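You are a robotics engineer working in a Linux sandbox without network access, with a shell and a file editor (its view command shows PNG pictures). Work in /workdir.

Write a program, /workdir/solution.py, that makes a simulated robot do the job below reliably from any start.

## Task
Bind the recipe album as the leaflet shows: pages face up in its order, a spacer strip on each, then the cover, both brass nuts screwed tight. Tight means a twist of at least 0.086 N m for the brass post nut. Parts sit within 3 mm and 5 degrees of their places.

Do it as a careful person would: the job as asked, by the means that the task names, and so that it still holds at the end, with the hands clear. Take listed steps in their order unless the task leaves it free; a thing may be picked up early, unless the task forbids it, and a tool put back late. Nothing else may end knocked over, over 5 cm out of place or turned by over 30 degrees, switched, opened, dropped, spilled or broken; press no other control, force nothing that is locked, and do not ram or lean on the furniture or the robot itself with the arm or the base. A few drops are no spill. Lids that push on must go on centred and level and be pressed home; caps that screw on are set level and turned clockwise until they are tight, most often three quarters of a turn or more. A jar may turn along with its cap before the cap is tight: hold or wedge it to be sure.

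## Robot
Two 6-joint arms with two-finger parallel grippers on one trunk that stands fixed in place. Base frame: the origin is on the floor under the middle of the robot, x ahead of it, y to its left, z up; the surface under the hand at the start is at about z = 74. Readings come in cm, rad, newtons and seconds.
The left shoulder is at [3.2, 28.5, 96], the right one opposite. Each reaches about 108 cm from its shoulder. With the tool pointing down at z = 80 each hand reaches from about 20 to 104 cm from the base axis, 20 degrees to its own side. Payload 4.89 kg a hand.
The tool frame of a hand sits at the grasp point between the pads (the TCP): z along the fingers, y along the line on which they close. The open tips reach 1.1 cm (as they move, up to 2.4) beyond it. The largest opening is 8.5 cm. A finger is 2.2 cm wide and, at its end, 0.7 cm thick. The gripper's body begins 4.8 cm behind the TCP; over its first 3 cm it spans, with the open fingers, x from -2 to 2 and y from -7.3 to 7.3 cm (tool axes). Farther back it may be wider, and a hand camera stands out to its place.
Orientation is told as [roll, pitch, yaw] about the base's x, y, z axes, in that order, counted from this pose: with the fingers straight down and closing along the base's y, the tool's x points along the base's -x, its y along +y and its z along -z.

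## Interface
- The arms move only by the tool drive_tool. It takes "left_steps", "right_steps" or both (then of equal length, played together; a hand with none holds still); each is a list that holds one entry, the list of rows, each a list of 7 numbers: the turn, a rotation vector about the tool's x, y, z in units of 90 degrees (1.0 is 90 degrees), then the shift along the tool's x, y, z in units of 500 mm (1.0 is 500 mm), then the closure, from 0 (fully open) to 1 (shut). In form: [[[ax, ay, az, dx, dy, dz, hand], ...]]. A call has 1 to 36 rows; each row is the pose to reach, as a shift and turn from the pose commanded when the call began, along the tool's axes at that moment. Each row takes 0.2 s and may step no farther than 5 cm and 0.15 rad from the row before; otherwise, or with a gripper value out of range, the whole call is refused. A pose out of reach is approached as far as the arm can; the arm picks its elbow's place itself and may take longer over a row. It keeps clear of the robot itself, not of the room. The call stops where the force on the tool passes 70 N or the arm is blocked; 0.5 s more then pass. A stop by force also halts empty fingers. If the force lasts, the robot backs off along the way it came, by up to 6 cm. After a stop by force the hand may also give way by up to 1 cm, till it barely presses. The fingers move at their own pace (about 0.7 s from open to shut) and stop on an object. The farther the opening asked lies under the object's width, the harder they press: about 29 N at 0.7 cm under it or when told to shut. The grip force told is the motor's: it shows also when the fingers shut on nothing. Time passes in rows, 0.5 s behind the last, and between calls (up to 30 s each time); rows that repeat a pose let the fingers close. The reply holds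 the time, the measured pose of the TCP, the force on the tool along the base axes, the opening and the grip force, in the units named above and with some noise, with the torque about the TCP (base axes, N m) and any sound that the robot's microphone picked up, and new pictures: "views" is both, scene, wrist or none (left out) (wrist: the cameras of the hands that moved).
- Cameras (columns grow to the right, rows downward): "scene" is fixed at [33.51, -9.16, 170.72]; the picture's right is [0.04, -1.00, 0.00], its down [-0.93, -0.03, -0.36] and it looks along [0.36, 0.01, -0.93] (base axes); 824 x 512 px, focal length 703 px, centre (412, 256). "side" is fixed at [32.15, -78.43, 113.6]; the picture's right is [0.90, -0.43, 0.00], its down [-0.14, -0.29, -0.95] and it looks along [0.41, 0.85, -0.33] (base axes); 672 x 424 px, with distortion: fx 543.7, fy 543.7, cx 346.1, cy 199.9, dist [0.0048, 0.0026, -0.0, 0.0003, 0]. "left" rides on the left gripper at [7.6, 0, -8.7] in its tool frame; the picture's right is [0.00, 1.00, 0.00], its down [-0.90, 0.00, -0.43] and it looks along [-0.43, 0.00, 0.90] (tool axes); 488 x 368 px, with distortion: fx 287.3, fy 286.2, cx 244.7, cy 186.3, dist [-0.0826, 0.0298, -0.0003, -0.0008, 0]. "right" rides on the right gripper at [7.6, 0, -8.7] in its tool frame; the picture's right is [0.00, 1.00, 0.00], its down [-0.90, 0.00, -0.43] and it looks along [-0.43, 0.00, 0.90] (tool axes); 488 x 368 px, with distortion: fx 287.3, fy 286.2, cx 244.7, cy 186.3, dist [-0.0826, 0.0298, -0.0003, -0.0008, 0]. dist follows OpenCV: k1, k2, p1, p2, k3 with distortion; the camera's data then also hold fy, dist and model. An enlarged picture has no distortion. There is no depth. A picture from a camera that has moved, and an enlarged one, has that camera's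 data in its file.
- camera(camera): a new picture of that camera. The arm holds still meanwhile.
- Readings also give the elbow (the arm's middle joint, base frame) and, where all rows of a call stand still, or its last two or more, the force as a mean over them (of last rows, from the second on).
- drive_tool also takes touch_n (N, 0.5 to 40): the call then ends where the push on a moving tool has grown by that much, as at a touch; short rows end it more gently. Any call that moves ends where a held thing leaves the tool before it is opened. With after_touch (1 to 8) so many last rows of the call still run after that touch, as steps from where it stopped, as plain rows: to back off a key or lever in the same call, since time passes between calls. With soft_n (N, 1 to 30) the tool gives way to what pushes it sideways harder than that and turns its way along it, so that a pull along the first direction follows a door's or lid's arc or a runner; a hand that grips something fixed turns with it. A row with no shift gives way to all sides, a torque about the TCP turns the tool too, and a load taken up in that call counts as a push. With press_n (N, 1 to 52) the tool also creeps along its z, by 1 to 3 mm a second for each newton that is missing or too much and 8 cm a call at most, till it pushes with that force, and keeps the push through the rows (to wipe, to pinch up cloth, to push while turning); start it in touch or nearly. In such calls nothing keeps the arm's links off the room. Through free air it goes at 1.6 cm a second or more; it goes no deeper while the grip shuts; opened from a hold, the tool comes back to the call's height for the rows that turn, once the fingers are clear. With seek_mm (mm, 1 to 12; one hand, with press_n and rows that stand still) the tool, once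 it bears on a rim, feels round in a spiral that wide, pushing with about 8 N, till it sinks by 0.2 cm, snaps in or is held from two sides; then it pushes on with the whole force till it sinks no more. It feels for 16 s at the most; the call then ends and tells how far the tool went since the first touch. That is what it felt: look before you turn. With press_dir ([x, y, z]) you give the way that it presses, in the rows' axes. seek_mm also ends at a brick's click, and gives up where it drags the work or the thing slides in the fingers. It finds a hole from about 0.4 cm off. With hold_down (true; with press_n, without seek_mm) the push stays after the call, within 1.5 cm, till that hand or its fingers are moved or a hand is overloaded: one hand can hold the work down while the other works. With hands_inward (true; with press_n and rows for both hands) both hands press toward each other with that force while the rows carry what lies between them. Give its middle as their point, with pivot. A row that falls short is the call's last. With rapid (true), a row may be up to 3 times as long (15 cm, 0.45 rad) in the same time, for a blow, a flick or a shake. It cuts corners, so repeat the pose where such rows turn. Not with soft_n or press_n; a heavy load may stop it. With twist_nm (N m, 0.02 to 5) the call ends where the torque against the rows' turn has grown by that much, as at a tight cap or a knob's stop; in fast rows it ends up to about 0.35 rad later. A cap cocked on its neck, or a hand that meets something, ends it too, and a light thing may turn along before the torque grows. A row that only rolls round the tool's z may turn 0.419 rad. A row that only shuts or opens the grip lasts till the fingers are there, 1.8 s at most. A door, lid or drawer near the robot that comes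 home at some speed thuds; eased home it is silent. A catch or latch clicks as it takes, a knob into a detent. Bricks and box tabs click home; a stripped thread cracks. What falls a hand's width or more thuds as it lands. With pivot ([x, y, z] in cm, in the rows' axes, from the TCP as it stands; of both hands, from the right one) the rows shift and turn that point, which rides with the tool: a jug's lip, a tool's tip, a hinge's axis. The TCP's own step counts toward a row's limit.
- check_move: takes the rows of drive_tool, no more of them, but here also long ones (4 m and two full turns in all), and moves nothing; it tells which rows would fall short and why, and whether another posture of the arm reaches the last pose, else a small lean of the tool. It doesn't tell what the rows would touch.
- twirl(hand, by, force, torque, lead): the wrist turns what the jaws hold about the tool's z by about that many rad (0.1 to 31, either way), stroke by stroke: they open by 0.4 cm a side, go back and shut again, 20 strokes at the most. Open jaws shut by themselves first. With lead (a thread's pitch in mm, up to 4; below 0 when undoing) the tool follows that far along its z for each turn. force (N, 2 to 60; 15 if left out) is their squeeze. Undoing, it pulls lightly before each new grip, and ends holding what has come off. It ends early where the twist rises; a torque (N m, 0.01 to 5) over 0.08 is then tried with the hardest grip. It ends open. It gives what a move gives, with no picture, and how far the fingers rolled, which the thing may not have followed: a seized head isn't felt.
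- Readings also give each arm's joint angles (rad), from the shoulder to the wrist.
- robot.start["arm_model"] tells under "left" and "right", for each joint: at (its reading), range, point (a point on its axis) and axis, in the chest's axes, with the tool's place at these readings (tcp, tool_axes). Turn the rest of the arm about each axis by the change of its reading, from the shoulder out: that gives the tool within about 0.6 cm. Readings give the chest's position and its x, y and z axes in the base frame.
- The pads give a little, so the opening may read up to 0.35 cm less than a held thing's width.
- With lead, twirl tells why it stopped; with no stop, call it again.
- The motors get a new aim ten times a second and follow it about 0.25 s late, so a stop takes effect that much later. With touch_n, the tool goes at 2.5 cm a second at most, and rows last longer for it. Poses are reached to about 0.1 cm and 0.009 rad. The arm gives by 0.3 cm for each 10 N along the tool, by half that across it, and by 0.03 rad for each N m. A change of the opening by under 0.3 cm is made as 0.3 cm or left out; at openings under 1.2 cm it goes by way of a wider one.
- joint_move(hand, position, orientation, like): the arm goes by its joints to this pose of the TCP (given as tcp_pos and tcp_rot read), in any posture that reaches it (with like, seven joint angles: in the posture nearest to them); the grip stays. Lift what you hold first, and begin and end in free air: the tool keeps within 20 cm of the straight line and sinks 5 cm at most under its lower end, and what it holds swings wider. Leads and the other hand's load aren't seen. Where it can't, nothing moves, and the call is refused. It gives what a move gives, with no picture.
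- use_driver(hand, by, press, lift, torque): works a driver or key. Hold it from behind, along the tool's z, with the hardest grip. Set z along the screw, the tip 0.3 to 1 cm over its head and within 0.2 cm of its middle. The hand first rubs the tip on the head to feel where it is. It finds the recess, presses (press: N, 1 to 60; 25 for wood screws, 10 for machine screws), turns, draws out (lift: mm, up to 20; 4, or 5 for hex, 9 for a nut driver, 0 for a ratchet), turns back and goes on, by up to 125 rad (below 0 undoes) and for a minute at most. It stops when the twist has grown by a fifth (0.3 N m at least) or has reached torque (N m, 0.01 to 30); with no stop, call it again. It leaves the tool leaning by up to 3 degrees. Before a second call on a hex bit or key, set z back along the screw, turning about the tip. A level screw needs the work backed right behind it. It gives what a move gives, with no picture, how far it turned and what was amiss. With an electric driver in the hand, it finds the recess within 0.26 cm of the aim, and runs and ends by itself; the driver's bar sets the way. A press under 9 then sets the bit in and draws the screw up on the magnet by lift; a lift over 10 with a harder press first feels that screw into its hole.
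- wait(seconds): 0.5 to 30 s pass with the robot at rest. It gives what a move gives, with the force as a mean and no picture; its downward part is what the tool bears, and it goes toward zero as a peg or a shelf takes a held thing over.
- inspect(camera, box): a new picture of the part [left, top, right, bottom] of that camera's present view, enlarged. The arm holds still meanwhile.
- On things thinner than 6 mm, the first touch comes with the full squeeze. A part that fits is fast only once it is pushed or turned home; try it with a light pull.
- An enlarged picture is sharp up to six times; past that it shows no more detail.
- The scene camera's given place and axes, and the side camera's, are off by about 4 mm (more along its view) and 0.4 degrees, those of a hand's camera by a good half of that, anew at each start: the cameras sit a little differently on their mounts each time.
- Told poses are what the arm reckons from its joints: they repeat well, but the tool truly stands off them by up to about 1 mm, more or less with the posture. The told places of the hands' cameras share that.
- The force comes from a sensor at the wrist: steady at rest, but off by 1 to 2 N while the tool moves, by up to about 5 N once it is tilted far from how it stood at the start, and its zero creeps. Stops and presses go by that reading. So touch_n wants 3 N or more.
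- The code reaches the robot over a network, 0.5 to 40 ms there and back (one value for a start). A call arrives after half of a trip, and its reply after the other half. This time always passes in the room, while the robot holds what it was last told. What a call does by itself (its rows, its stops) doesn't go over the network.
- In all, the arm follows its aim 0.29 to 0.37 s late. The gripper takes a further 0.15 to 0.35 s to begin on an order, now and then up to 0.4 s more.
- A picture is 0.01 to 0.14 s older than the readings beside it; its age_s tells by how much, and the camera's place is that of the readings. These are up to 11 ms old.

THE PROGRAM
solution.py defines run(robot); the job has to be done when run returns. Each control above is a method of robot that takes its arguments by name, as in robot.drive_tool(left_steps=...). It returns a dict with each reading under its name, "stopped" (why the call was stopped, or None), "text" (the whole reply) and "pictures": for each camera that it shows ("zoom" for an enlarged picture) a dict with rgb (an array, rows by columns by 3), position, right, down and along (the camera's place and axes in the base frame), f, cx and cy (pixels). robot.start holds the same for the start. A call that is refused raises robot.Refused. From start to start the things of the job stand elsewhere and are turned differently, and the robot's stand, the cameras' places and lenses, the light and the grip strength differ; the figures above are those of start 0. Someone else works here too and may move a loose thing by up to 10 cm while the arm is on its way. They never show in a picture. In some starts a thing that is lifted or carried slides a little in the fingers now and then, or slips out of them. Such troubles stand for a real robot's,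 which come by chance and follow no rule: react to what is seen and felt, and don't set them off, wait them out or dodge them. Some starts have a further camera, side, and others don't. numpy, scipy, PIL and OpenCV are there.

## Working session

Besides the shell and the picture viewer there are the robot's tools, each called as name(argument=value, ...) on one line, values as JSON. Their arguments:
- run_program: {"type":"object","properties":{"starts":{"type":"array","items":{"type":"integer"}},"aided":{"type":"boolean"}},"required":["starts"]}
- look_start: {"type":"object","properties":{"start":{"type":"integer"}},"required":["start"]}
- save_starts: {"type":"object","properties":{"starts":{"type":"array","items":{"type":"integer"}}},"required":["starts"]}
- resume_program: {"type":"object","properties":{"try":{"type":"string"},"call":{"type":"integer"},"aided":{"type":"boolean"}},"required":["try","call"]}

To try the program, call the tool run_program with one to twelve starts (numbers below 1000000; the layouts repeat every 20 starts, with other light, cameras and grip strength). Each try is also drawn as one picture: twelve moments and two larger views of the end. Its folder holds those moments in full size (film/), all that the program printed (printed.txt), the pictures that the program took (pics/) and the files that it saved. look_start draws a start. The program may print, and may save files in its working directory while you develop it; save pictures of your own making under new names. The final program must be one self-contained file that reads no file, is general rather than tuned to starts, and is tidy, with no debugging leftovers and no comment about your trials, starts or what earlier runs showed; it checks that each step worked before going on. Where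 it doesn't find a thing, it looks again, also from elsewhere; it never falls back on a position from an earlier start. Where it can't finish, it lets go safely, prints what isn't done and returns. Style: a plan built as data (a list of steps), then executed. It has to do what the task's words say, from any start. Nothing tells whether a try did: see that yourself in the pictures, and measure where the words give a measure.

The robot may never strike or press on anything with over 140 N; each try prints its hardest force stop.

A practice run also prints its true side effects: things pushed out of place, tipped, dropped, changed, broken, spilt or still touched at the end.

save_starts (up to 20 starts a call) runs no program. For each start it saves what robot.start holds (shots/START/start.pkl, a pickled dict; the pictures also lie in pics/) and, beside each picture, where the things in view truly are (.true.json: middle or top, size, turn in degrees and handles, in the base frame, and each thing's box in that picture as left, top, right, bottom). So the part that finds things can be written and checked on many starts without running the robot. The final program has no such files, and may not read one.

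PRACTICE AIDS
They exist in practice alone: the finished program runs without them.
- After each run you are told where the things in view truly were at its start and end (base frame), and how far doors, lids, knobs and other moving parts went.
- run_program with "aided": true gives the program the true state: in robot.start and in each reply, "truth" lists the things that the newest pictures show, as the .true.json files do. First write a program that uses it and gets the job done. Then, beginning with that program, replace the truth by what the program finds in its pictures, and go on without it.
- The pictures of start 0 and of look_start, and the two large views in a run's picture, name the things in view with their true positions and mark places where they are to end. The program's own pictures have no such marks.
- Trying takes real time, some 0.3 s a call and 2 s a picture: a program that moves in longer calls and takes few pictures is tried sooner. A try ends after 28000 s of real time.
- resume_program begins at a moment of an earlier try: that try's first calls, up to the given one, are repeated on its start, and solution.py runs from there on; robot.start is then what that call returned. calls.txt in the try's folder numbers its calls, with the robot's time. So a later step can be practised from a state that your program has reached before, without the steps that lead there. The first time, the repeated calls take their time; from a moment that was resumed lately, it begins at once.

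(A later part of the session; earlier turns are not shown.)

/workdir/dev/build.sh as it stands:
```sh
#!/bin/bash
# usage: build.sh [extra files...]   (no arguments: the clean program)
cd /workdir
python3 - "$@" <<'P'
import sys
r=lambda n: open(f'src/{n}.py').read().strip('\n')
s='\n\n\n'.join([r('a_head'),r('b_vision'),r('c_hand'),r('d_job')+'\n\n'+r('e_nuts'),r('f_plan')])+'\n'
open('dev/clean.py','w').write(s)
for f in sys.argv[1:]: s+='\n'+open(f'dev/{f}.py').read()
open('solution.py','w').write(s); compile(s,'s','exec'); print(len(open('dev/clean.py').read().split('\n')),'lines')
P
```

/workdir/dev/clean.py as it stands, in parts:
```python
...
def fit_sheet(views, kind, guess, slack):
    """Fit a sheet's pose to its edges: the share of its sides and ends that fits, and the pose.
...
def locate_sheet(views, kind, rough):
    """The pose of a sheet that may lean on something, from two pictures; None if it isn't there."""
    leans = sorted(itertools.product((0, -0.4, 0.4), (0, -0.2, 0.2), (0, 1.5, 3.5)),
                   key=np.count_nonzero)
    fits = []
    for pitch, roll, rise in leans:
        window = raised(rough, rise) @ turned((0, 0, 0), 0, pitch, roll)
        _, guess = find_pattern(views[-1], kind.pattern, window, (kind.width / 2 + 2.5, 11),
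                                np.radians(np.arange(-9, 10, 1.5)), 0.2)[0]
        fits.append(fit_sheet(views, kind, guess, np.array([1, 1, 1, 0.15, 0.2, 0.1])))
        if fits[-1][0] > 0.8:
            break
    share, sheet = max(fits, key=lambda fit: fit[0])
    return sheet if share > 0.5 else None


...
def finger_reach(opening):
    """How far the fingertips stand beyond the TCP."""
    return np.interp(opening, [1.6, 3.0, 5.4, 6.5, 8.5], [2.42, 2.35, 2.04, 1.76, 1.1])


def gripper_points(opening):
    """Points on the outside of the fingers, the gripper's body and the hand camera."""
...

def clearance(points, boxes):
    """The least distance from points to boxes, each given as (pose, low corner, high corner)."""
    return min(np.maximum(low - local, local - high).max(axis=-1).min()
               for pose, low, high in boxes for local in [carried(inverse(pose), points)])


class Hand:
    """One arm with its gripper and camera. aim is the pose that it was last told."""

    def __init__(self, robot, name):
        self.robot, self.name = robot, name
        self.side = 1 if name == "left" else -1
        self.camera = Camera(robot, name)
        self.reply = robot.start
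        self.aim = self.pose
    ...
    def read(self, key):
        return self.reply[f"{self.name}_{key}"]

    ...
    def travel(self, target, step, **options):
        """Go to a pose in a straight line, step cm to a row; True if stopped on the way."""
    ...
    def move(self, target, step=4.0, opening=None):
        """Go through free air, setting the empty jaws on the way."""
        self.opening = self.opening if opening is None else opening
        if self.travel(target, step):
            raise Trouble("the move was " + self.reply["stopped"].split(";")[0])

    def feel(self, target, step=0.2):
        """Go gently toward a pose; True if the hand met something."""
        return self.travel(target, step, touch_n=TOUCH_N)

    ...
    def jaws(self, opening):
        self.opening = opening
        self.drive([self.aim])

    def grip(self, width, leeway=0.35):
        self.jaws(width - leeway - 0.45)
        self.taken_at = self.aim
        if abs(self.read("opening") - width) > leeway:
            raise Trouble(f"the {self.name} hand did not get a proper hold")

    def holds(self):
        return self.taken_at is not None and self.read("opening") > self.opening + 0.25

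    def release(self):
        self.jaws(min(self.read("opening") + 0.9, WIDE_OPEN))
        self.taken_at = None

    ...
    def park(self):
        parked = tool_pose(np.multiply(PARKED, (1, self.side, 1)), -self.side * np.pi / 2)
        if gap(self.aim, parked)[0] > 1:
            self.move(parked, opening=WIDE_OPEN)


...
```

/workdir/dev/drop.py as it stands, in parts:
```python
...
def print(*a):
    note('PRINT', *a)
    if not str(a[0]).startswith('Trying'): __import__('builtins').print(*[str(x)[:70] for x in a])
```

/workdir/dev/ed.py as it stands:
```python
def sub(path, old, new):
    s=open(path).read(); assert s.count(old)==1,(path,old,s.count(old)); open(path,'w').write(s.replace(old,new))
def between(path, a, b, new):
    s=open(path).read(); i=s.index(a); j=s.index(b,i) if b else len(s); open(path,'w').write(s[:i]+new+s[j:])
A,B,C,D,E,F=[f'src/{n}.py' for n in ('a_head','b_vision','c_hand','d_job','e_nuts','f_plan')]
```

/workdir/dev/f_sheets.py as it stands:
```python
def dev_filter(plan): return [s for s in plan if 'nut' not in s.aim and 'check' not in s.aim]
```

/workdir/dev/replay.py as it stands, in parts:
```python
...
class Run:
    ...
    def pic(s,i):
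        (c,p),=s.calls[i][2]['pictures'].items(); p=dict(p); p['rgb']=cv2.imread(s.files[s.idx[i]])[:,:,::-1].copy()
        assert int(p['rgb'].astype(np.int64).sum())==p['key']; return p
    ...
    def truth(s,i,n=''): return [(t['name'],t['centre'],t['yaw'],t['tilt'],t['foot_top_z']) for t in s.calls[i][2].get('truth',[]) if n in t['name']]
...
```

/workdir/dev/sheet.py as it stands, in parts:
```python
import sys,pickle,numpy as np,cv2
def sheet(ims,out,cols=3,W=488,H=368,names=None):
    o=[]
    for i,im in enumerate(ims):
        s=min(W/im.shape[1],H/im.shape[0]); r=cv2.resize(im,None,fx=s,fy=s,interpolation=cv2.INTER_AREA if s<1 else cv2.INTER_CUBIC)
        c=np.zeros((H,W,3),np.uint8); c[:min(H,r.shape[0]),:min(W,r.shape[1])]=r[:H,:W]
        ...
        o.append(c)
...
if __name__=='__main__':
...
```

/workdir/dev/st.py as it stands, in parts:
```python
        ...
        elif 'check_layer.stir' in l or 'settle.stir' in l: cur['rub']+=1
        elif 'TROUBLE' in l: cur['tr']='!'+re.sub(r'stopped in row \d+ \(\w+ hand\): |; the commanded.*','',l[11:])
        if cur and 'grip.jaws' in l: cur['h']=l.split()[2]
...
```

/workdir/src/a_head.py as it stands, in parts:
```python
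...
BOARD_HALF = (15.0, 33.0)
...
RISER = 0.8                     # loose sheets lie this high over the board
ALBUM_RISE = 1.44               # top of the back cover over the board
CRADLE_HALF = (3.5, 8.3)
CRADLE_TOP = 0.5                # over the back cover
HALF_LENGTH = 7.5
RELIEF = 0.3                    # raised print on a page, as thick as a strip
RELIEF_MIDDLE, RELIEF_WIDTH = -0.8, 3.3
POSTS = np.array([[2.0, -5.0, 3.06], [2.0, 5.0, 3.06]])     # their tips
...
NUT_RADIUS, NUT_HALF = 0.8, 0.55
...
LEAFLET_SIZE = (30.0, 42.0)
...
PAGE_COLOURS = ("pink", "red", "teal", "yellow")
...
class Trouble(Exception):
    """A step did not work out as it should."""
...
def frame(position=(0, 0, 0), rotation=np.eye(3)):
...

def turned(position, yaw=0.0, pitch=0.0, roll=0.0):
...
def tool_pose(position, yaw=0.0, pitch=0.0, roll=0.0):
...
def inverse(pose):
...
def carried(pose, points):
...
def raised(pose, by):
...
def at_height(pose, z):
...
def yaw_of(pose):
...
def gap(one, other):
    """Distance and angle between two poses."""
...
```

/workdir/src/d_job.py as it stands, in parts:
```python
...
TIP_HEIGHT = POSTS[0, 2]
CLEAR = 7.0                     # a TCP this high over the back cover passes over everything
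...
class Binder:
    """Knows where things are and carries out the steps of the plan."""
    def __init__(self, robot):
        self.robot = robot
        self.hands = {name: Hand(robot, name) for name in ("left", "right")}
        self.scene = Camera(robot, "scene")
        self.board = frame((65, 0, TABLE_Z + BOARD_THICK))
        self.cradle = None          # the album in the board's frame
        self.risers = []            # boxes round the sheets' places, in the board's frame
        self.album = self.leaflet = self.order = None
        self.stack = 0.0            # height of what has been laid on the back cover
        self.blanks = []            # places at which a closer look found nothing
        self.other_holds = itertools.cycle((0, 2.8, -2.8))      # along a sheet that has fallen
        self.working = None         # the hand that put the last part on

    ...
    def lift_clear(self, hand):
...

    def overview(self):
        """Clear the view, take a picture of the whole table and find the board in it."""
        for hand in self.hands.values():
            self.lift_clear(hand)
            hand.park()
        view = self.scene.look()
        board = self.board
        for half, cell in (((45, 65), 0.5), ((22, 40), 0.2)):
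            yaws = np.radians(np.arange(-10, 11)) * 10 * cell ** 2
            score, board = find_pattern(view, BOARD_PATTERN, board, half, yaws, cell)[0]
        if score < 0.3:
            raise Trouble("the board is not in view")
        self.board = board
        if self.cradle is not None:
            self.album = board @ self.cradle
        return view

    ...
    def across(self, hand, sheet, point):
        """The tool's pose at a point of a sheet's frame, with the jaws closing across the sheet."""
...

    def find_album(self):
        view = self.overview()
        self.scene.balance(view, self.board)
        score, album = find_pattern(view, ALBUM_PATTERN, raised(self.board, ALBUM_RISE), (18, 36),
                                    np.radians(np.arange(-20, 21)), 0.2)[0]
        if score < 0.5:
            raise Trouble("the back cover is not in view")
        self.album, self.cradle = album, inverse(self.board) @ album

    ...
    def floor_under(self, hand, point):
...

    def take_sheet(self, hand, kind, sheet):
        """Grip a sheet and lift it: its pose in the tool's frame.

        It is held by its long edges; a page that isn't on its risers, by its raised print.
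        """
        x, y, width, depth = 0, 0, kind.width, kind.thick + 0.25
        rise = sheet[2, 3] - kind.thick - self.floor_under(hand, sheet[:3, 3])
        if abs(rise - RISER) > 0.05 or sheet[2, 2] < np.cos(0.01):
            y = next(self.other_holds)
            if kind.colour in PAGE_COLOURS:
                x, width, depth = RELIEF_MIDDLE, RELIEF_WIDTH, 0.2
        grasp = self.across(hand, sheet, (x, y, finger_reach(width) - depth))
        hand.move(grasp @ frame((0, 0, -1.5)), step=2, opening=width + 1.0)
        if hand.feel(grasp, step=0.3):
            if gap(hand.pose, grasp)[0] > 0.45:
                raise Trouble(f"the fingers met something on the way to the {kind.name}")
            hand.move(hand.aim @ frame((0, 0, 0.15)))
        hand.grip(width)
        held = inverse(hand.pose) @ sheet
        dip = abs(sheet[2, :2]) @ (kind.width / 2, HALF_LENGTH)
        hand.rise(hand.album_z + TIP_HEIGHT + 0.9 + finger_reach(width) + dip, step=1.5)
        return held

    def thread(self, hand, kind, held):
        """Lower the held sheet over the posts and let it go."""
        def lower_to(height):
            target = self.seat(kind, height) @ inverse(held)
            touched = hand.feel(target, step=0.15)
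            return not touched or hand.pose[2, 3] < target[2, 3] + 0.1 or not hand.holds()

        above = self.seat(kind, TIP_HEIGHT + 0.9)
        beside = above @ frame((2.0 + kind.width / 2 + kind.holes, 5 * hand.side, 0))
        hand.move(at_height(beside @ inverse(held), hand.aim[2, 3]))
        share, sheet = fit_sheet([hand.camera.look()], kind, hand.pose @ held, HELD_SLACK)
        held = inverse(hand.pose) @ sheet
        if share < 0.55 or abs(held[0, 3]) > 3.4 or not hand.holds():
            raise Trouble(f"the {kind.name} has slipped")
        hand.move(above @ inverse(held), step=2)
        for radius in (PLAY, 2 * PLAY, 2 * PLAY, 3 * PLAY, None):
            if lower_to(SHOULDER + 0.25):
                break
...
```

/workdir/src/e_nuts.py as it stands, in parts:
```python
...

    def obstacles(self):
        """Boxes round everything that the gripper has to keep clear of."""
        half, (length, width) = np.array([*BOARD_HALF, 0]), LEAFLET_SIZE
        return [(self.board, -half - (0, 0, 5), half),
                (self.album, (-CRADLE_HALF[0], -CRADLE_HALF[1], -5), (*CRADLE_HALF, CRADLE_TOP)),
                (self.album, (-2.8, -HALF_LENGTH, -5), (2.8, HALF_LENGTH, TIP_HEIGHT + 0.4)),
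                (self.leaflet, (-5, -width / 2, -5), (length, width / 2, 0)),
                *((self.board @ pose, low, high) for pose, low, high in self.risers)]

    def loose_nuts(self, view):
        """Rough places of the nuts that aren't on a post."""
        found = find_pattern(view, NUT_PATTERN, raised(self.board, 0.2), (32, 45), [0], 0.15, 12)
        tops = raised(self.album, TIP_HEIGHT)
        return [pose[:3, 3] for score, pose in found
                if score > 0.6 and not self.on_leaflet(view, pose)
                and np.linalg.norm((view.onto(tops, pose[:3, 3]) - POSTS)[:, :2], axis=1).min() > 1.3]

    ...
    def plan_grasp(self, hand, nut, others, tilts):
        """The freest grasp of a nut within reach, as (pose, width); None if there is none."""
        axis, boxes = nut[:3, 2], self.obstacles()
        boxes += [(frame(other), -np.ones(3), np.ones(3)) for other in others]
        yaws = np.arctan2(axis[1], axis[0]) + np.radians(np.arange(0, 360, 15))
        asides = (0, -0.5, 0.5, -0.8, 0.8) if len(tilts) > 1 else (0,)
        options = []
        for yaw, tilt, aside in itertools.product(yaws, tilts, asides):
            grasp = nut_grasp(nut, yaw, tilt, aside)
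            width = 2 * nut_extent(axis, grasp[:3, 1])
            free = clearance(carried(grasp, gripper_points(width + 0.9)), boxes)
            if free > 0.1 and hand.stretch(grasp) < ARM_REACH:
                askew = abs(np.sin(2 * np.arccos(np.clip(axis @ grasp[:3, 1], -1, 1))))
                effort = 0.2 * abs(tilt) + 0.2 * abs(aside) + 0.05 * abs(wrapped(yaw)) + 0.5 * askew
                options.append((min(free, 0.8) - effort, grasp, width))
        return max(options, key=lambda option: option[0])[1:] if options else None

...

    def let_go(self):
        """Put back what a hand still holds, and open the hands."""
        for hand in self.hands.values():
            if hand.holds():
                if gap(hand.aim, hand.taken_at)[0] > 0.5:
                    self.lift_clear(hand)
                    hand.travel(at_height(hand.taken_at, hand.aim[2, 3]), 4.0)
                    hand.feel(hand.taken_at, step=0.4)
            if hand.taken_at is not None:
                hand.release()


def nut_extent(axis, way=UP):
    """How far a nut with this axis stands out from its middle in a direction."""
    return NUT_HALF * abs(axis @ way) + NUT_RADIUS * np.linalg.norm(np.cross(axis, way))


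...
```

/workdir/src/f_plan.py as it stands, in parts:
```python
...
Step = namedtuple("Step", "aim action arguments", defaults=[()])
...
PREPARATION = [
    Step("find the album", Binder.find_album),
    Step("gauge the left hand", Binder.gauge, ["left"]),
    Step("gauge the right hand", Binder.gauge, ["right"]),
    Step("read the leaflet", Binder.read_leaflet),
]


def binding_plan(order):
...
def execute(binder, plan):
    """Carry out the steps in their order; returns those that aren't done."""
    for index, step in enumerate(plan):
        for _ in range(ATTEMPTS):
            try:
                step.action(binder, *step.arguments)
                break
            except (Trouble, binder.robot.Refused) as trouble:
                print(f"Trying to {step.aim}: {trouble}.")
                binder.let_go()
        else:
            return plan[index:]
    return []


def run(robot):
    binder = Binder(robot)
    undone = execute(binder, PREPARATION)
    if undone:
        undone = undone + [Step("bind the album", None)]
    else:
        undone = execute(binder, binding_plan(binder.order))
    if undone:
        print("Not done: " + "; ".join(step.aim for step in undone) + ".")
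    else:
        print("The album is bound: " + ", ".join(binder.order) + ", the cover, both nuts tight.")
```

```bash
cd /workdir && sed -n '385,475p' runs/022_start12/log.txt | grep -v ' camera \| inspect \|park' | sed 's/ T\[[^]]*\]//; s/stopped in //; s/(\(left\|right\) hand): the force on the tool changed.*/touch/; s/, /,/g' | cut -c1-190 | grep -v "fit_sheet"
```

```text
  #282 417.3 l rise.move p[78.48,6.43,83.52] r[-0.002,-0.005,-1.559] F[0.4,-0.1,0.1] op 1.52 
    > overview [72.63  1.24 75.11] r[0. 0. 0.]
  #285 425.4 l sight_posts.move p[75.59,1.49,83.48] r[-0.005,0.0,-1.566] F[0.0,-0.2,0.3] op 8.51 
  #286 426.5 l post_sightings.move p[75.68,1.49,81.72] r[-0.003,-0.002,-1.566] F[0.2,0.0,0.2] op 8.51 
    > fit_album [73.75  1.36 76.53] r[0.  0.  0.1] mount [0.06 0.16 0.14] r[ 0.1 -0.  -0.1]
  #290 427.7 l rise.move p[75.65,1.49,83.51] r[-0.003,-0.002,-1.566] F[0.3,-0.1,0.2] op 8.51 
  #291 429.0 l examine_sheet.move p[71.05,6.69,84.18] r[-0.003,-0.002,-1.566] F[0.3,-0.3,0.1] op 8.51 
  #293 430.3 l examine_sheet.move p[78.04,6.7,84.15] r[-0.005,-0.002,-1.566] F[0.2,0.2,0.1] op 8.51 
    > locate_sheet [78.36  6.48 75.38] r[-0.1  5.3  0.3]
  #295 432.6 l take_sheet.move p[78.3,6.46,79.55] r[-0.014,-0.003,-1.567] F[-5.3,-0.7,17.8] op 2.48 
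  #296 433.6 l take_sheet.feel p[78.28,6.46,79.57] r[-0.017,-0.004,-1.567] F[-2.3,0.0,4.7] op 2.4 STOP row 3 touch
!! TROUBLE the fingers met something on the way to the spacer strip
PRINT Trying to lay a strip on the yellow page: the fingers met something on the way to the spacer strip.
== lay a strip on the yellow page after call 296 clock 433.6 real 532
  #297 434.9 l rise.move p[78.3,6.56,83.49] r[-0.003,0.002,-1.567] F[0.6,0.0,0.2] op 2.37 
    > overview [73.93  1.24 75.11] r[ 0.   0.  -0.4]
  #300 443.2 l sight_posts.move p[77.12,1.4,83.76] r[0.007,-0.001,-1.578] F[0.3,0.0,0.2] op 8.48 
  #301 444.3 l post_sightings.move p[76.93,1.49,81.77] r[0.007,-0.002,-1.576] F[0.4,-0.2,0.4] op 8.48 
    > fit_album [75.22  1.36 76.53] r[ 0.   0.  -0.4] mount [0.06 0.16 0.14] r[ 0.1 -0.  -0.1]
  #305 445.5 l rise.move p[76.94,1.46,83.56] r[0.002,-0.002,-1.576] F[0.4,-0.1,-0.5] op 8.48 
  #306 446.8 l examine_sheet.move p[72.32,6.41,84.2] r[0.002,-0.002,-1.576] F[0.5,-0.5,0.0] op 8.48 
  #308 448.1 l examine_sheet.move p[79.34,6.3,84.21] r[0.0,0.0,-1.578] F[0.2,-0.1,0.0] op 8.48 
    > locate_sheet [79.76  6.4  75.43] r[ 0.2  4.8 -0.2]
  #310 449.9 l take_sheet.move p[79.76,8.9,79.45] r[0.0,-0.012,-1.574] F[-1.6,-8.0,14.2] op 2.48 
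  #311 450.9 l take_sheet.feel p[79.8,8.92,79.54] r[-0.005,-0.016,-1.574] F[-1.6,-1.2,4.4] op 2.48 STOP row 3 touch
!! TROUBLE the fingers met something on the way to the spacer strip
PRINT Trying to lay a strip on the yellow page: the fingers met something on the way to the spacer strip.
== lay a strip on the yellow page after call 311 clock 450.9 real 554
  #312 452.4 l rise.move p[79.81,8.95,83.4] r[0.0,-0.012,-1.576] F[0.2,-0.6,-0.5] op 2.43 
    > overview [73.93  1.24 75.11] r[ 0.   0.  -0.4]
  #315 460.6 l sight_posts.move p[76.92,1.34,83.66] r[-0.002,-0.004,-1.574] F[0.2,0.0,0.6] op 8.51 
  #316 461.7 l post_sightings.move p[76.99,1.45,81.84] r[0.0,-0.004,-1.574] F[0.3,0.1,0.3] op 8.51 
    > fit_album [75.23  1.36 76.53] r[ 0.   0.  -0.4] mount [0.06 0.16 0.14] r[ 0.1 -0.  -0.1]
  #320 462.9 l rise.move p[76.97,1.4,83.68] r[0.0,-0.004,-1.574] F[0.2,-0.2,-0.2] op 8.51 
  #321 464.2 l examine_sheet.move p[72.36,6.3,84.23] r[0.0,-0.005,-1.574] F[0.7,-0.7,0.4] op 8.51 
  #323 465.5 l examine_sheet.move p[79.37,6.26,84.19] r[-0.002,-0.004,-1.574] F[-0.3,-0.1,0.4] op 8.51 
    > locate_sheet [79.76  6.4  75.43] r[ 0.2  5.  -0.2]
  #325 467.3 l take_sheet.move p[79.87,3.61,79.03] r[-0.003,-0.002,-1.574] F[0.3,1.7,6.3] op 2.43 
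  #326 468.4 l take_sheet.feel p[79.88,3.59,79.03] r[-0.006,-0.002,-1.574] F[0.1,0.7,2.3] op 2.43 STOP row 3 touch
!! TROUBLE the fingers met something on the way to the spacer strip
PRINT Trying to lay a strip on the yellow page: the fingers met something on the way to the spacer strip.
== lay a strip on the yellow page after call 326 clock 468.4 real 579
  #327 469.9 l rise.move p[79.82,3.59,83.57] r[-0.004,-0.003,-1.574] F[0.5,-0.4,-0.3] op 2.43 
    > overview [73.93  1.24 75.11] r[ 0.   0.  -0.4]
  #330 478.4 l sight_posts.move p[76.88,1.37,83.55] r[0.0,-0.005,-1.574] F[0.1,-0.1,0.2] op 8.51 
  #331 479.4 l post_sightings.move p[76.87,1.39,81.77] r[0.0,-0.005,-1.574] F[0.7,-0.2,0.6] op 8.51 
    > fit_album [75.18  1.32 76.53] r[ 0.   0.  -0.2] mount [0.06 0.16 0.14] r[ 0.1 -0.  -0.1]
  #335 480.6 l rise.move p[76.86,1.4,83.57] r[0.0,-0.005,-1.574] F[0.5,-0.1,-0.2] op 8.51 
  #336 481.9 l examine_sheet.move p[72.36,6.32,84.25] r[0.002,-0.005,-1.574] F[0.5,-0.5,-0.2] op 8.51 
  #338 483.3 l examine_sheet.move p[79.35,6.29,84.2] r[0.0,-0.005,-1.574] F[0.0,-0.2,-0.1] op 8.51 
    > locate_sheet [79.74  6.41 75.5 ] r[ 0.5  5.1 -0.2]
  #340 484.9 l take_sheet.move p[79.8,6.41,79.85] r[-0.016,-0.003,-1.578] F[0.6,-0.2,0.3] op 2.75 STOP row 4 (left hand): the force on the tool passed its limit at 77 N (the readings are fro
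!! TROUBLE the move was row 4 (left hand): the force on the tool passed its limit at 77 N (the readings are from after the stop)
PRINT Trying to lay a strip on the yellow page: the move was row 4 (left hand): the force on the tool passed its limit at 77 N (the readings are from after the stop).
PRINT Not done: lay a strip on the yellow page; seat the strip on the yellow page; lay the teal page; seat the teal page; lay a strip on the teal page; seat the strip on the teal page; lay t
```

```bash
cd /workdir && ls runs/022_start12 runs/022_start12/film; python3 - <<'P'
import sys; sys.path.insert(0,'dev')
from replay import *
r=Run('022_start12')
for i in sorted(r.idx):
    if i>255 and r.calls[i][1]['camera']=='scene':
        print(i,[(t[0][:12],t[1],t[2],t[3]) for t in r.truth(i) if any(k in t[0] for k in ('spacer','album','back','post'))])
print([t[0] for t in r.truth(0)])
P
```

```text
runs/022_start12:
calls.txt
film
film.png
log.txt
pics
printed.txt
rec.pkl
solution.py

runs/022_start12/film:
00_0s.png
01_24s.png
02_55s.png
03_86s.png
04_113s.png
05_164s.png
06_211s.png
07_279s.png
08_348s.png
09_394s.png
10_439s.png
11_485s.png
264 [('spacer strip', [75.7, 1.4, 76.9], -90.0, 0), ('spacer strip', [60.8, 1.3, 76.0], -90.0, 0), ('spacer strip', [65.3, -21.7, 76.0], -90.0, 0), ('spacer strip', [60.8, -21.7, 76.0], -90.0, 0), ('album title ', [73.3, -21.7, 76.0], -90.0, 0), ('brass post n', [87.1, -10.7, 75.6], -58.0, 0), ('brass post n', [81.4, -7.5, 75.6], 78.0, 0)]
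284 [('spacer strip', [75.7, 1.4, 76.9], -90.0, 0), ('spacer strip', [78.4, 6.5, 75.2], -90.0, 0), ('spacer strip', [65.3, -21.7, 76.0], -90.0, 0), ('spacer strip', [60.8, -21.7, 76.0], -90.0, 0), ('album title ', [73.3, -21.7, 76.0], -90.0, 0), ('brass post n', [87.1, -10.7, 75.6], -58.0, 0), ('brass post n', [81.4, -7.5, 75.6], 78.0, 0)]
299 [('spacer strip', [77.2, 1.3, 76.9], -91.0, 0), ('spacer strip', [79.8, 6.4, 75.2], -90.0, 0), ('spacer strip', [66.4, -21.6, 76.0], -91.0, 0), ('spacer strip', [61.9, -21.6, 76.0], -91.0, 0), ('album title ', [74.4, -21.7, 76.0], -91.0, 0), ('brass post n', [88.3, -10.9, 75.6], -58.0, 0), ('brass post n', [82.6, -7.6, 75.6], 77.0, 0)]
314 [('spacer strip', [77.2, 1.3, 76.9], -91.0, 0), ('spacer strip', [79.8, 6.4, 75.2], -90.0, 0), ('spacer strip', [66.4, -21.6, 76.0], -91.0, 0), ('spacer strip', [61.9, -21.6, 76.0], -91.0, 0), ('album title ', [74.4, -21.7, 76.0], -91.0, 0), ('brass post n', [88.3, -10.9, 75.6], -58.0, 0), ('brass post n', [82.6, -7.6, 75.6], 77.0, 0)]
329 [('spacer strip', [77.1, 1.3, 76.9], -90.0, 0), ('spacer strip', [79.8, 6.4, 75.2], -90.0, 0), ('spacer strip', [66.4, -21.6, 76.0], -91.0, 0), ('spacer strip', [61.9, -21.6, 76.0], -91.0, 0), ('album title ', [74.4, -21.7, 76.0], -91.0, 0), ('brass post n', [88.3, -10.9, 75.6], -58.0, 0), ('brass post n', [82.6, -7.6, 75.6], 77.0, 0)]
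['red recipe page', 'spacer strip', 'yellow recipe page', 'spacer strip', 'teal recipe page', 'spacer strip', 'pink recipe page', 'spacer strip', 'album title cover', 'brass post nut', 'brass post nut', 'album back cover', 'grey project board']
```

```bash
cd /workdir && cat dev/sheet.py; python3 - <<'P'
import sys; sys.path.insert(0,'dev')
from replay import *
r=Run('022_start12')
ims=[r.pic(i)['rgb'] for i in (292,294)]
ims=[cv2.resize(i,None,fx=1.6,fy=1.6,interpolation=cv2.INTER_CUBIC) for i in ims]
cv2.imwrite('dev/a1.png',np.hstack(ims)[:,:,::-1])
P
```

```text
import sys,pickle,numpy as np,cv2
def sheet(ims,out,cols=3,W=488,H=368,names=None):
    o=[]
    for i,im in enumerate(ims):
        s=min(W/im.shape[1],H/im.shape[0]); r=cv2.resize(im,None,fx=s,fy=s,interpolation=cv2.INTER_AREA if s<1 else cv2.INTER_CUBIC)
        c=np.zeros((H,W,3),np.uint8); c[:min(H,r.shape[0]),:min(W,r.shape[1])]=r[:H,:W]
        if names: cv2.putText(c,str(names[i]),(4,16),0,0.5,(255,0,255),1)
        o.append(c)
    while len(o)%cols: o.append(np.zeros((H,W,3),np.uint8))
    cv2.imwrite(out,np.vstack([np.hstack(o[i:i+cols]) for i in range(0,len(o),cols)])[:,:,::-1])
if __name__=='__main__':
    d=sys.argv[1]; names=sys.argv[3:]
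    sheet([pickle.load(open(f'{d}/{n}.pkl','rb'))['pic']['rgb'] for n in names],sys.argv[2],names=names)
```

View /workdir/dev/a1.png

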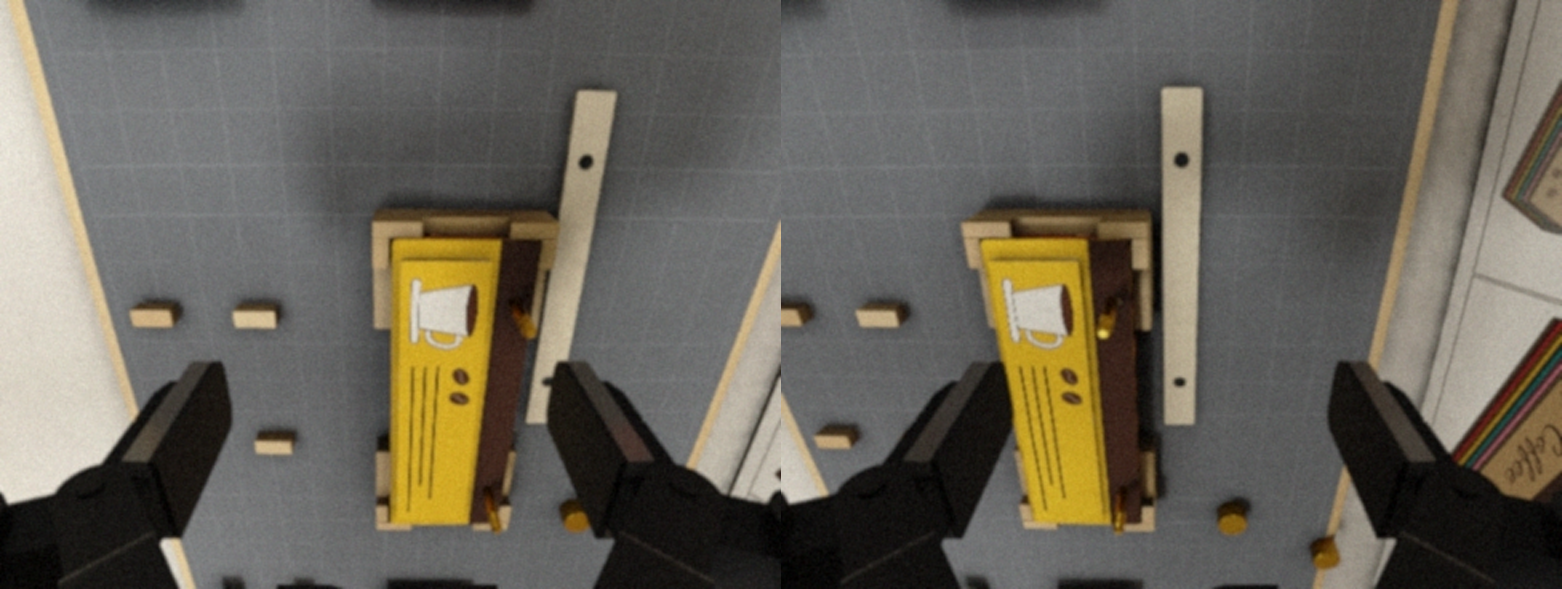

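View /workdir/start0/pics/000_scene.png

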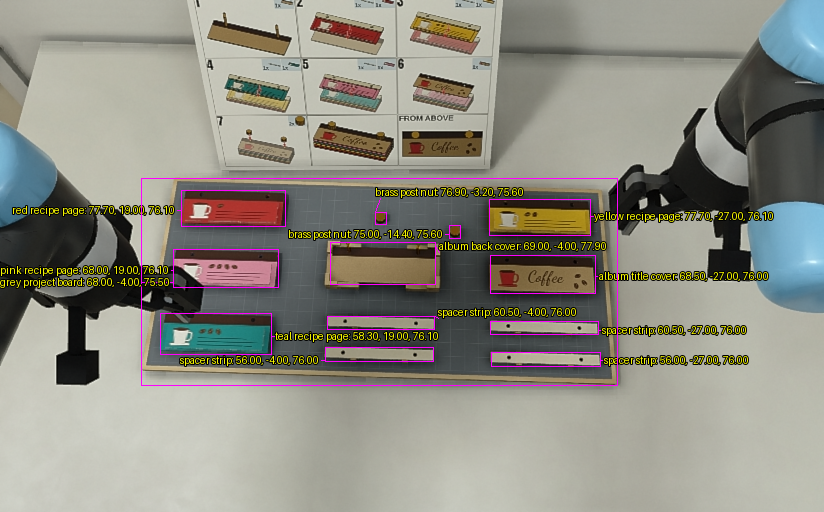

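```bash
cd /workdir && grep -n "^==\|TROUBLE\|take_sheet\|grip.jaws\|locate_sheet" runs/022_start6/log.txt | sed 's/ T\[[^]]*\]//; s/stopped in //; s/(\(left\|right\) hand): the force on the tool changed.*/touch/; s/, /,/g' | cut -c1-170 | sed -n 22,52p;  python3 - <<'P'
import sys; sys.path.insert(0,'dev')
from replay import *
r=Run('022_start6')
for i in sorted(r.idx):
    if 100<i<200 and r.calls[i][1]['camera']=='scene':
        print(i,[(t[1],t[2],t[3],t[4]) for t in r.truth(i) if any(k in t[0] for k in ('spacer',))][:2])
P
```

```text
162:!! TROUBLE DROP
165:== lay a strip on the red page after call 122 clock 181.4 real 189
182:    > locate_sheet [63.04  3.82 77.32] r[ 0.1  4.4 -0.2]
183:  #136 196.1 l take_sheet.move p[63.28,6.63,80.67] r[-0.077,0.002,-1.574] F[-0.1,0.8,0.0] op 2.4 
184:  #137 197.8 l take_sheet.feel p[63.22,6.59,79.53] r[-0.077,0.002,-1.574] F[-0.2,0.8,0.8] op 2.4 STOP row 6 touch
185:  #138 198.8 l take_sheet.move p[63.22,6.59,79.52] r[-0.075,0.002,-1.574] F[-0.5,0.8,2.4] op 2.4 
186:  #139 200.7 l grip.jaws p[63.41,6.57,79.77] r[-0.077,0.002,-1.573] F[1.4,0.2,7.9] op 0.33 
187:!! TROUBLE the left hand did not get a proper hold
190:== lay a strip on the red page after call 140 clock 202.3 real 219
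207:    > locate_sheet [62.75  3.76 77.32] r[0.2 4.4 0.2]
208:  #154 217.8 l take_sheet.move p[62.96,0.95,80.65] r[-0.078,0.007,-1.571] F[0.1,0.6,0.3] op 2.4 
209:  #155 219.6 l take_sheet.feel p[62.92,0.88,79.51] r[-0.078,0.007,-1.571] F[0.1,0.5,1.0] op 2.4 STOP row 6 touch
210:  #156 220.7 l take_sheet.move p[62.94,0.88,79.49] r[-0.077,0.007,-1.571] F[-0.8,1.2,4.4] op 2.4 
211:  #157 222.3 l grip.jaws p[63.12,0.88,79.79] r[-0.068,0.004,-1.571] F[3.6,0.2,7.8] op 0.29 
212:!! TROUBLE the left hand did not get a proper hold
215:== lay a strip on the red page after call 158 clock 223.7 real 245
232:    > locate_sheet [62.38  3.78 77.36] r[0.5 4.2 0.4]
233:  #172 239.0 l take_sheet.move p[62.64,3.72,80.68] r[-0.072,0.01,-1.572] F[0.0,0.6,-0.2] op 2.44 
234:  #173 241.0 l take_sheet.feel p[62.57,3.76,79.53] r[-0.072,0.01,-1.571] F[0.0,0.2,0.6] op 2.44 STOP row 7 touch
235:  #174 242.0 l take_sheet.move p[62.57,3.76,79.5] r[-0.072,0.01,-1.571] F[-0.6,0.5,2.7] op 2.44 
236:  #175 243.4 l grip.jaws p[62.75,3.78,79.75] r[-0.064,0.009,-1.571] F[3.8,1.8,7.5] op 0.48 
237:!! TROUBLE the left hand did not get a proper hold
240:== lay a strip on the red page after call 176 clock 245.6 real 273
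257:    > locate_sheet [62.13  3.75 77.29] r[ 0.2  1.6 -0.2]
258:  #190 260.6 l take_sheet.move p[62.3,6.56,80.65] r[-0.028,0.007,-1.581] F[0.0,0.4,0.6] op 2.35 
259:  #191 262.6 l take_sheet.feel p[62.3,6.54,79.44] r[-0.028,0.007,-1.581] F[-0.7,0.9,0.7] op 2.35 STOP row 7 touch
260:  #192 263.6 l take_sheet.move p[62.31,6.54,79.42] r[-0.026,0.007,-1.581] F[-1.1,1.5,4.5] op 2.35 
261:  #193 264.9 l grip.jaws p[62.35,6.55,79.47] r[-0.025,0.007,-1.582] F[-0.1,1.2,4.1] op 1.41 
275:== seat the strip on the red page after call 204 clock 282.4 real 328
284:== lay the yellow page after call 210 clock 295.9 real 346
301:    > locate_sheet [ 72.56 -22.08  76.06] r[-0.1  0.1  0.1]
105 [([55.5, 1.0, 76.0], -90.0, 0, [75.9, 76.2]), ([51.0, 1.0, 76.0], -90.0, 0, [75.9, 76.2])]
125 [([63.1, 3.7, 77.2], -90.0, 0, [77.0, 77.3]), ([51.0, 1.0, 76.0], -90.0, 0, [75.9, 76.2])]
143 [([62.8, 3.7, 77.2], -90.0, 0, [77.0, 77.3]), ([51.0, 1.0, 76.0], -90.0, 0, [75.9, 76.2])]
161 [([62.4, 3.7, 77.2], -90.0, 0, [77.0, 77.3]), ([51.0, 1.0, 76.0], -90.0, 0, [75.9, 76.2])]
179 [([62.2, 3.7, 77.2], -90.0, 0, [77.0, 77.3]), ([51.0, 1.0, 76.0], -90.0, 0, [75.9, 76.2])]
```

```bash
cd /workdir && grep -n "^==\|TROUBLE\|take_sheet\|grip.jaws\|locate_sheet\|zs0.1\|thread\|lower_to\|fit_album" runs/022_start9/log.txt | sed 's/ T\[[^]]*\]//; s/stopped in //; s/(\(left\|right\) hand): the force on the tool changed.*/touch/; s/, /,/g' | cut -c1-190 | sed -n '/teal/,$p' | head -42
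```

```text
388:== lay the teal page after call 287 clock 425.8 real 530
398:    > fit_album [64.12  0.92 76.5 ] r[0. 0. 0.] mount [ 0.21  0.04 -0.4 ] r[ 0.  -0.1 -0.1]
405:    > locate_sheet [53.28 24.06 76.08] r[0.2 0.2 0.1]
407:  #301 442.9 l take_sheet.move p[53.33,24.06,79.12] r[0.002,0.005,-1.567] F[-0.1,-1.1,0.3] op 6.42 
408:  #302 444.9 l take_sheet.feel p[53.33,24.06,77.67] r[0.002,0.005,-1.567] F[0.0,-1.0,0.7] op 6.42 
409:  #303 447.0 l grip.jaws p[53.33,24.06,77.68] r[0.002,0.005,-1.567] F[-0.5,-1.2,0.8] op 5.4 
411:  #305 450.9 l thread.move p[70.85,5.9,82.48] r[0.004,0.009,-1.567] F[-1.1,-1.1,0.6] op 6.8 
412:  #306 452.4 l thread.move p[70.89,5.99,82.48] r[0.004,0.007,-1.567] F[-0.7,-1.5,0.5] op 4.6 
414:!! TROUBLE DROP
417:== lay the teal page after call 307 clock 453.6 real 560
427:    > locate_sheet [63.87 12.02 77.32] r[-5.5 -2.3 -9.5]
428:  #315 465.9 l take_sheet.move p[63.51,15.25,80.56] r[0.05,-0.089,-1.737] F[-1.3,-1.6,-0.1] op 4.29 
429:  #316 468.0 l take_sheet.feel p[63.53,15.13,79.13] r[0.05,-0.089,-1.737] F[-0.7,-0.9,0.7] op 4.29 
430:  #317 470.0 l grip.jaws p[63.5,15.22,79.64] r[0.056,-0.094,-1.733] F[-4.4,3.4,12.6] op 2.51 
431:!! TROUBLE the left hand did not get a proper hold
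434:== lay the teal page after call 318 clock 472.1 real 595
444:    > locate_sheet [64.53 11.86 77.36] r[ -5.3  -2.3 -15. ]
445:  #326 483.4 l take_sheet.move p[62.92,9.69,81.16] r[0.056,-0.084,-1.836] F[-0.1,-1.1,1.1] op 4.33 
446:  #327 485.5 l take_sheet.feel p[62.97,9.57,79.71] r[0.056,-0.084,-1.836] F[-0.8,-1.3,0.9] op 4.37 
447:  #328 487.6 l grip.jaws p[62.98,9.6,79.88] r[0.054,-0.086,-1.836] F[-0.8,-0.8,7.9] op 3.31 
449:  #330 490.5 l thread.move p[69.86,3.04,83.47] r[0.005,0.002,-1.574] F[-0.7,-0.8,-0.6] op 3.31 
450:  #331 camera left thread
451:    > fit_sheet teal page zs0.1 [70.58  5.86 81.14] r[ 0.1 -0.1 -0. ] guess [70.66  5.83 81.15] r[ 0.1 -0.2 -0.2] share 0.58
452:  #332 492.4 l thread.move p[63.19,-1.99,82.95] r[0.005,0.002,-1.574] F[-0.6,-1.0,-0.1] op 3.31 
453:  #333 494.7 l lower_to.feel p[63.22,-1.94,82.05] r[0.005,0.003,-1.574] F[-0.4,0.3,0.5] op 3.27 STOP row 9 touch
454:  #334 497.8 l thread.stir p[63.2,-1.92,81.97] r[0.005,0.002,-1.574] F[-0.9,-0.7,0.1] op 3.27 
455:  #335 499.1 l lower_to.feel p[63.24,-1.93,81.74] r[0.004,0.002,-1.573] F[-1.3,0.1,-0.2] op 3.27 STOP row 4 touch
456:  #336 502.2 l thread.stir p[63.29,-1.94,81.63] r[0.005,0.002,-1.574] F[-0.9,-2.3,-0.2] op 3.27 
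457:  #337 503.5 l lower_to.feel p[63.28,-1.96,81.55] r[0.005,0.002,-1.574] F[-1.3,-1.9,0.0] op 3.27 
458:  #338 506.5 l thread.stir p[63.28,-1.94,81.5] r[0.005,0.002,-1.574] F[-1.8,-2.1,0.3] op 3.27 
459:  #339 507.9 l lower_to.feel p[63.27,-1.98,81.22] r[0.005,0.002,-1.574] F[-1.6,-1.1,0.1] op 3.27 STOP row 4 touch
460:  #340 508.9 l thread.move p[63.24,-1.99,81.42] r[0.005,0.002,-1.574] F[-1.2,-1.4,0.6] op 3.27 
461:  #341 512.0 l thread.stir p[63.24,-2.01,81.42] r[0.005,0.002,-1.574] F[-0.5,-0.6,0.1] op 3.27 
462:  #342 513.5 l lower_to.feel p[63.28,-2.0,81.24] r[0.005,0.003,-1.574] F[-0.7,-0.8,1.2] op 3.27 STOP row 5 touch
463:  #343 514.6 l thread.move p[63.26,-2.01,81.42] r[0.005,0.002,-1.574] F[-0.4,-1.4,-0.1] op 3.27 
464:  #344 517.6 l thread.stir p[63.26,-1.93,81.4] r[0.005,0.002,-1.574] F[-0.7,-1.1,-1.2] op 3.27 
465:  #345 520.5 l lower_to.feel p[63.29,-1.96,80.03] r[0.005,0.002,-1.574] F[-1.1,-0.9,0.5] op 3.27 
471:== seat the teal page after call 349 clock 524.4 real 736
480:== lay a strip on the teal page after call 355 clock 536.8 real 759
490:    > fit_album [63.97  0.78 76.49] r[0. 0. 0.] mount [-0.05  0.13 -0.05] r[0.1 0.  0. ]
497:    > locate_sheet [ 55.42 -22.16  76.16] r[ 0.1 -4.1  0. ]
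499:  #369 553.9 r take_sheet.move p[55.37,-22.18,79.56] r[0.0,0.005,1.569] F[-0.7,-0.8,-0.1] op 2.43 
```

```bash
cd /workdir && cp -r src dev/src_022 && python3 - <<'P'
exec(open('dev/ed.py').read())
sub(A,'''CRADLE_HALF = (3.5, 8.3)
CRADLE_TOP = 0.5                # over the back cover
''','''CRADLE_TOP = 0.5                # over the back cover
CRADLE_ENDS = [((-3.5, -8.3, -5), (3.5, -4.2, CRADLE_TOP)), ((-3.5, 4.2, -5), (3.5, 8.3, CRADLE_TOP))]
''')
sub(B,'''    fits = []
    for pitch, roll, rise in leans:''','''    fits, slack = [], np.array([1, 1, 1, 0.15, 0.007 * kind.width ** 2, 0.1])
    for pitch, roll, rise in leans:''')
sub(B,'''fit_sheet(views, kind, guess, np.array([1, 1, 1, 0.15, 0.2, 0.1])))''','''fit_sheet(views, kind, guess, slack))''')
between(E,'    def obstacles(self):','    def loose_nuts','''    def obstacles(self):
        """Boxes round everything that the gripper has to keep clear of."""
        half, (length, width) = np.array([*BOARD_HALF, 0]), LEAFLET_SIZE
        return [*self.album_boxes(), (self.board, -half - (0, 0, 5), half),
                (self.leaflet, (-5, -width / 2, -5), (length, width / 2, 0)),
                *((self.board @ pose, low, high) for pose, low, high in self.risers)]

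''')
sub(D,'''    def find_album(self):''','''    def album_boxes(self):
        """Boxes round the cradle, the stack and the posts with room for their nuts."""
        stack = (-2.8, -HALF_LENGTH, -5), (2.8, HALF_LENGTH, self.stack + RELIEF)
        posts = [(tip - (NUT_RADIUS, NUT_RADIUS, 5), tip + (NUT_RADIUS, NUT_RADIUS, 0.4))
                 for tip in POSTS]
        return [(self.album, low, high) for low, high in (*CRADLE_ENDS, stack, *posts)]

    def find_album(self):''')
between(D,'    def take_sheet(self','    def thread(self','''    def take_sheet(self, hand, kind, sheet):
        """Grip a sheet and lift it: its pose in the tool's frame.

        It is held by its long edges; a page that isn't on its risers, by its raised print.
        """
        x, ys, width, depth = 0, [0], kind.width, kind.thick + 0.25
        rise = sheet[2, 3] - kind.thick - self.floor_under(hand, sheet[:3, 3])
        if abs(rise - RISER) > 0.05 or sheet[2, 2] < np.cos(0.01):
            self.other_holds = ys = np.roll(self.other_holds, 1)
            if kind.colour in PAGE_COLOURS:
                x, width, depth = RELIEF_MIDDLE, RELIEF_WIDTH, 0.2
        grasps = [self.across(hand, sheet, (x, y, finger_reach(width) - depth)) for y in ys]
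        for grasp in grasps:
            if clearance(carried(grasp, gripper_points(width + 1.0)), self.album_boxes()) > -0.3:
                break
        else:
            self.slide_clear(hand, kind, sheet)
            raise Trouble(f"the {kind.name} lay too close to the album")
        hand.jaws(width + 1.0)
        hand.move(at_height(grasp @ frame((0, 0, -1.5)), hand.aim[2, 3]))
        hand.move(grasp @ frame((0, 0, -1.5)), step=2)
        if hand.feel(grasp, step=0.3):
            if gap(hand.pose, grasp)[0] > 0.45:
                raise Trouble(f"the fingers met something on the way to the {kind.name}")
            hand.move(hand.aim @ frame((0, 0, 0.15)))
        hand.grip(width)
        held = inverse(hand.pose) @ sheet
        dip = abs(sheet[2, :2]) @ (kind.width / 2, HALF_LENGTH)
        hand.rise(hand.album_z + TIP_HEIGHT + 0.9 + finger_reach(width) + dip, step=1.5)
        return held

    def slide_clear(self, hand, kind, sheet):
        """Draw a sheet away from the album, under the tips of the shut fingers."""
        away = -np.sign(carried(inverse(sheet), self.album[:3, 3])[0])
        level = turned(carried(sheet, (away * (kind.width / 2 - 0.7), 0, 0)), yaw_of(sheet))
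        press = self.across(hand, level @ turned((-0.5 * away, 0, 0), pitch=0.3 * away),
                            (0, 0, finger_reach(0)))
        hand.jaws(0)
        hand.move(at_height(press, hand.aim[2, 3]))
        if hand.feel(raised(press, -0.3), step=0.3):
            hand.move(frame(2.5 * away * level[:3, 0]) @ hand.aim, step=0.4)

''')
sub(D,'''        self.other_holds = itertools.cycle((0, 2.8, -2.8))      # along a sheet that has fallen
''','''        self.other_holds = [-2.4, 2.4, 0]       # along a sheet that has fallen, tried in turn
''')
sub(D,"frame((2.0 + kind.width / 2 + kind.holes, 5 * hand.side, 0))","frame((4.0 + kind.width / 2 + kind.holes, 5 * hand.side, 0))")
P
cat runs/022_start12/calls.txt | tail -3; grep -n "zs0.1" runs/016_start*/log.txt | awk '{print $NF}' | sort | uniq -c | head -20
```

```text
338 483.3 s drive_tool
339 483.3 s camera
340 484.9 s drive_tool
     29 -0.1]
     17 -0.2]
      1 -0.3]
      2 -0.4]
      5 -0.5]
      3 -0.]
     13 0.1]
      3 0.2]
      1 0.3]
      2 0.4]
      4 0.5]
      3 0.6]
      2 0.7]
      1 0.8]
      3 0.]
      7 ]
```

```bash
cd /workdir && python3 - <<'P'
exec(open('dev/ed.py').read())
between(D,'        grasps = [self.across','        if hand.feel(grasp, step=0.3):','''        for y in ys:
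            grasp = self.across(hand, sheet, (x, y, finger_reach(width) - depth))
            if clearance(raised(grasp, 0.7), width + 1.0, self.album_boxes()) > 0:
                break
        else:
            self.slide_clear(hand, kind, sheet)
            raise Trouble(f"the {kind.name} lay too close to the album")
        near = grasp @ frame((0, 0, -1.5))
        hand.jaws(width + 1.0)
        hand.move(at_height(near, hand.aim[2, 3]))
        hand.move(near, step=2)
''')
between(D,'    def slide_clear(self','    def thread(self','''    def slide_clear(self, hand, kind, sheet):
        """Draw a sheet away from the album, with both fingertips on its far edge."""
        away = -np.sign(carried(inverse(sheet), self.album[:3, 3])[0])
        edge = turned(carried(sheet, (away * kind.width / 2, 0, 0)), yaw_of(sheet))
        press = edge @ tool_pose((0, 0, finger_reach(3.0) - 0.3))
        hand.jaws(3.0)
        hand.move(at_height(press, hand.aim[2, 3]))
        if hand.feel(press):
            hand.move(frame(2.5 * away * edge[:3, 0]) @ hand.aim, step=0.4)

''')
between(C,'def clearance(','class Hand:','''def clearance(tool, opening, boxes):
    """The gripper's least distance from boxes, each given as (pose, low corner, high corner)."""
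    points = carried(tool, gripper_points(opening))
    return min(np.maximum(low - local, local - high).max(axis=-1).min()
               for pose, low, high in boxes for local in [carried(inverse(pose), points)])


''')
sub(E,"clearance(carried(grasp, gripper_points(width + 0.9)), boxes)","clearance(grasp, width + 0.9, boxes)")
between(E,'    def let_go(self):','def nut_extent','''    def let_go(self):
        """Put back what a hand still holds, and open that hand."""
        for hand in self.hands.values():
            if hand.holds() and gap(hand.aim, hand.taken_at)[0] > 0.5:
                for pose in (hand.aim, hand.taken_at):
                    hand.travel(at_height(pose, hand.album_z + CLEAR), 2.0)
                hand.feel(hand.taken_at, step=0.4)
            if hand.taken_at is not None:
                hand.release()


''')
sub(D,'''    def overview(self):
        """Clear the view, take a picture of the whole table and find the board in it."""
        for hand in self.hands.values():
            self.lift_clear(hand)
            hand.park()
''','''    def clear_hands(self):
        for hand in self.hands.values():
            self.lift_clear(hand)
            hand.park()

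    def overview(self):
        """Take a picture of the whole table and find the board in it."""
        self.clear_hands()
''')
between(F,'def run(robot):',None,'''def run(robot):
    binder = Binder(robot)
    if execute(binder, PREPARATION):
        undone = ["bind the album"]
    else:
        undone = execute(binder, binding_plan(binder.order))
    undone += execute(binder, FINISH)
    if undone:
        print("Not done: " + "; ".join(undone) + ".")
    else:
        print("The album is bound: " + ", ".join(binder.order) + ", the cover, both nuts tight.")
''')
sub(F,'''returns those that aren't done.''','''returns the aims of those that aren't done.''')
sub(F,"            return plan[index:]","            return [step.aim for step in plan[index:]]")
sub(F,'''Binder.read_leaflet),
]
''','''Binder.read_leaflet),
]
FINISH = [Step("take the hands clear", Binder.clear_hands)]
''')
P
dev/build.sh rec drop f_sheets; sed -i 's/^def dev_filter(plan): return .*/def dev_filter(plan): return [s for s in plan if "nut" not in s.aim and "check" not in s.aim]/' dev/f_sheets.py; dev/build.sh rec drop f_sheets
```

```text
1322 lines
1322 lines
```

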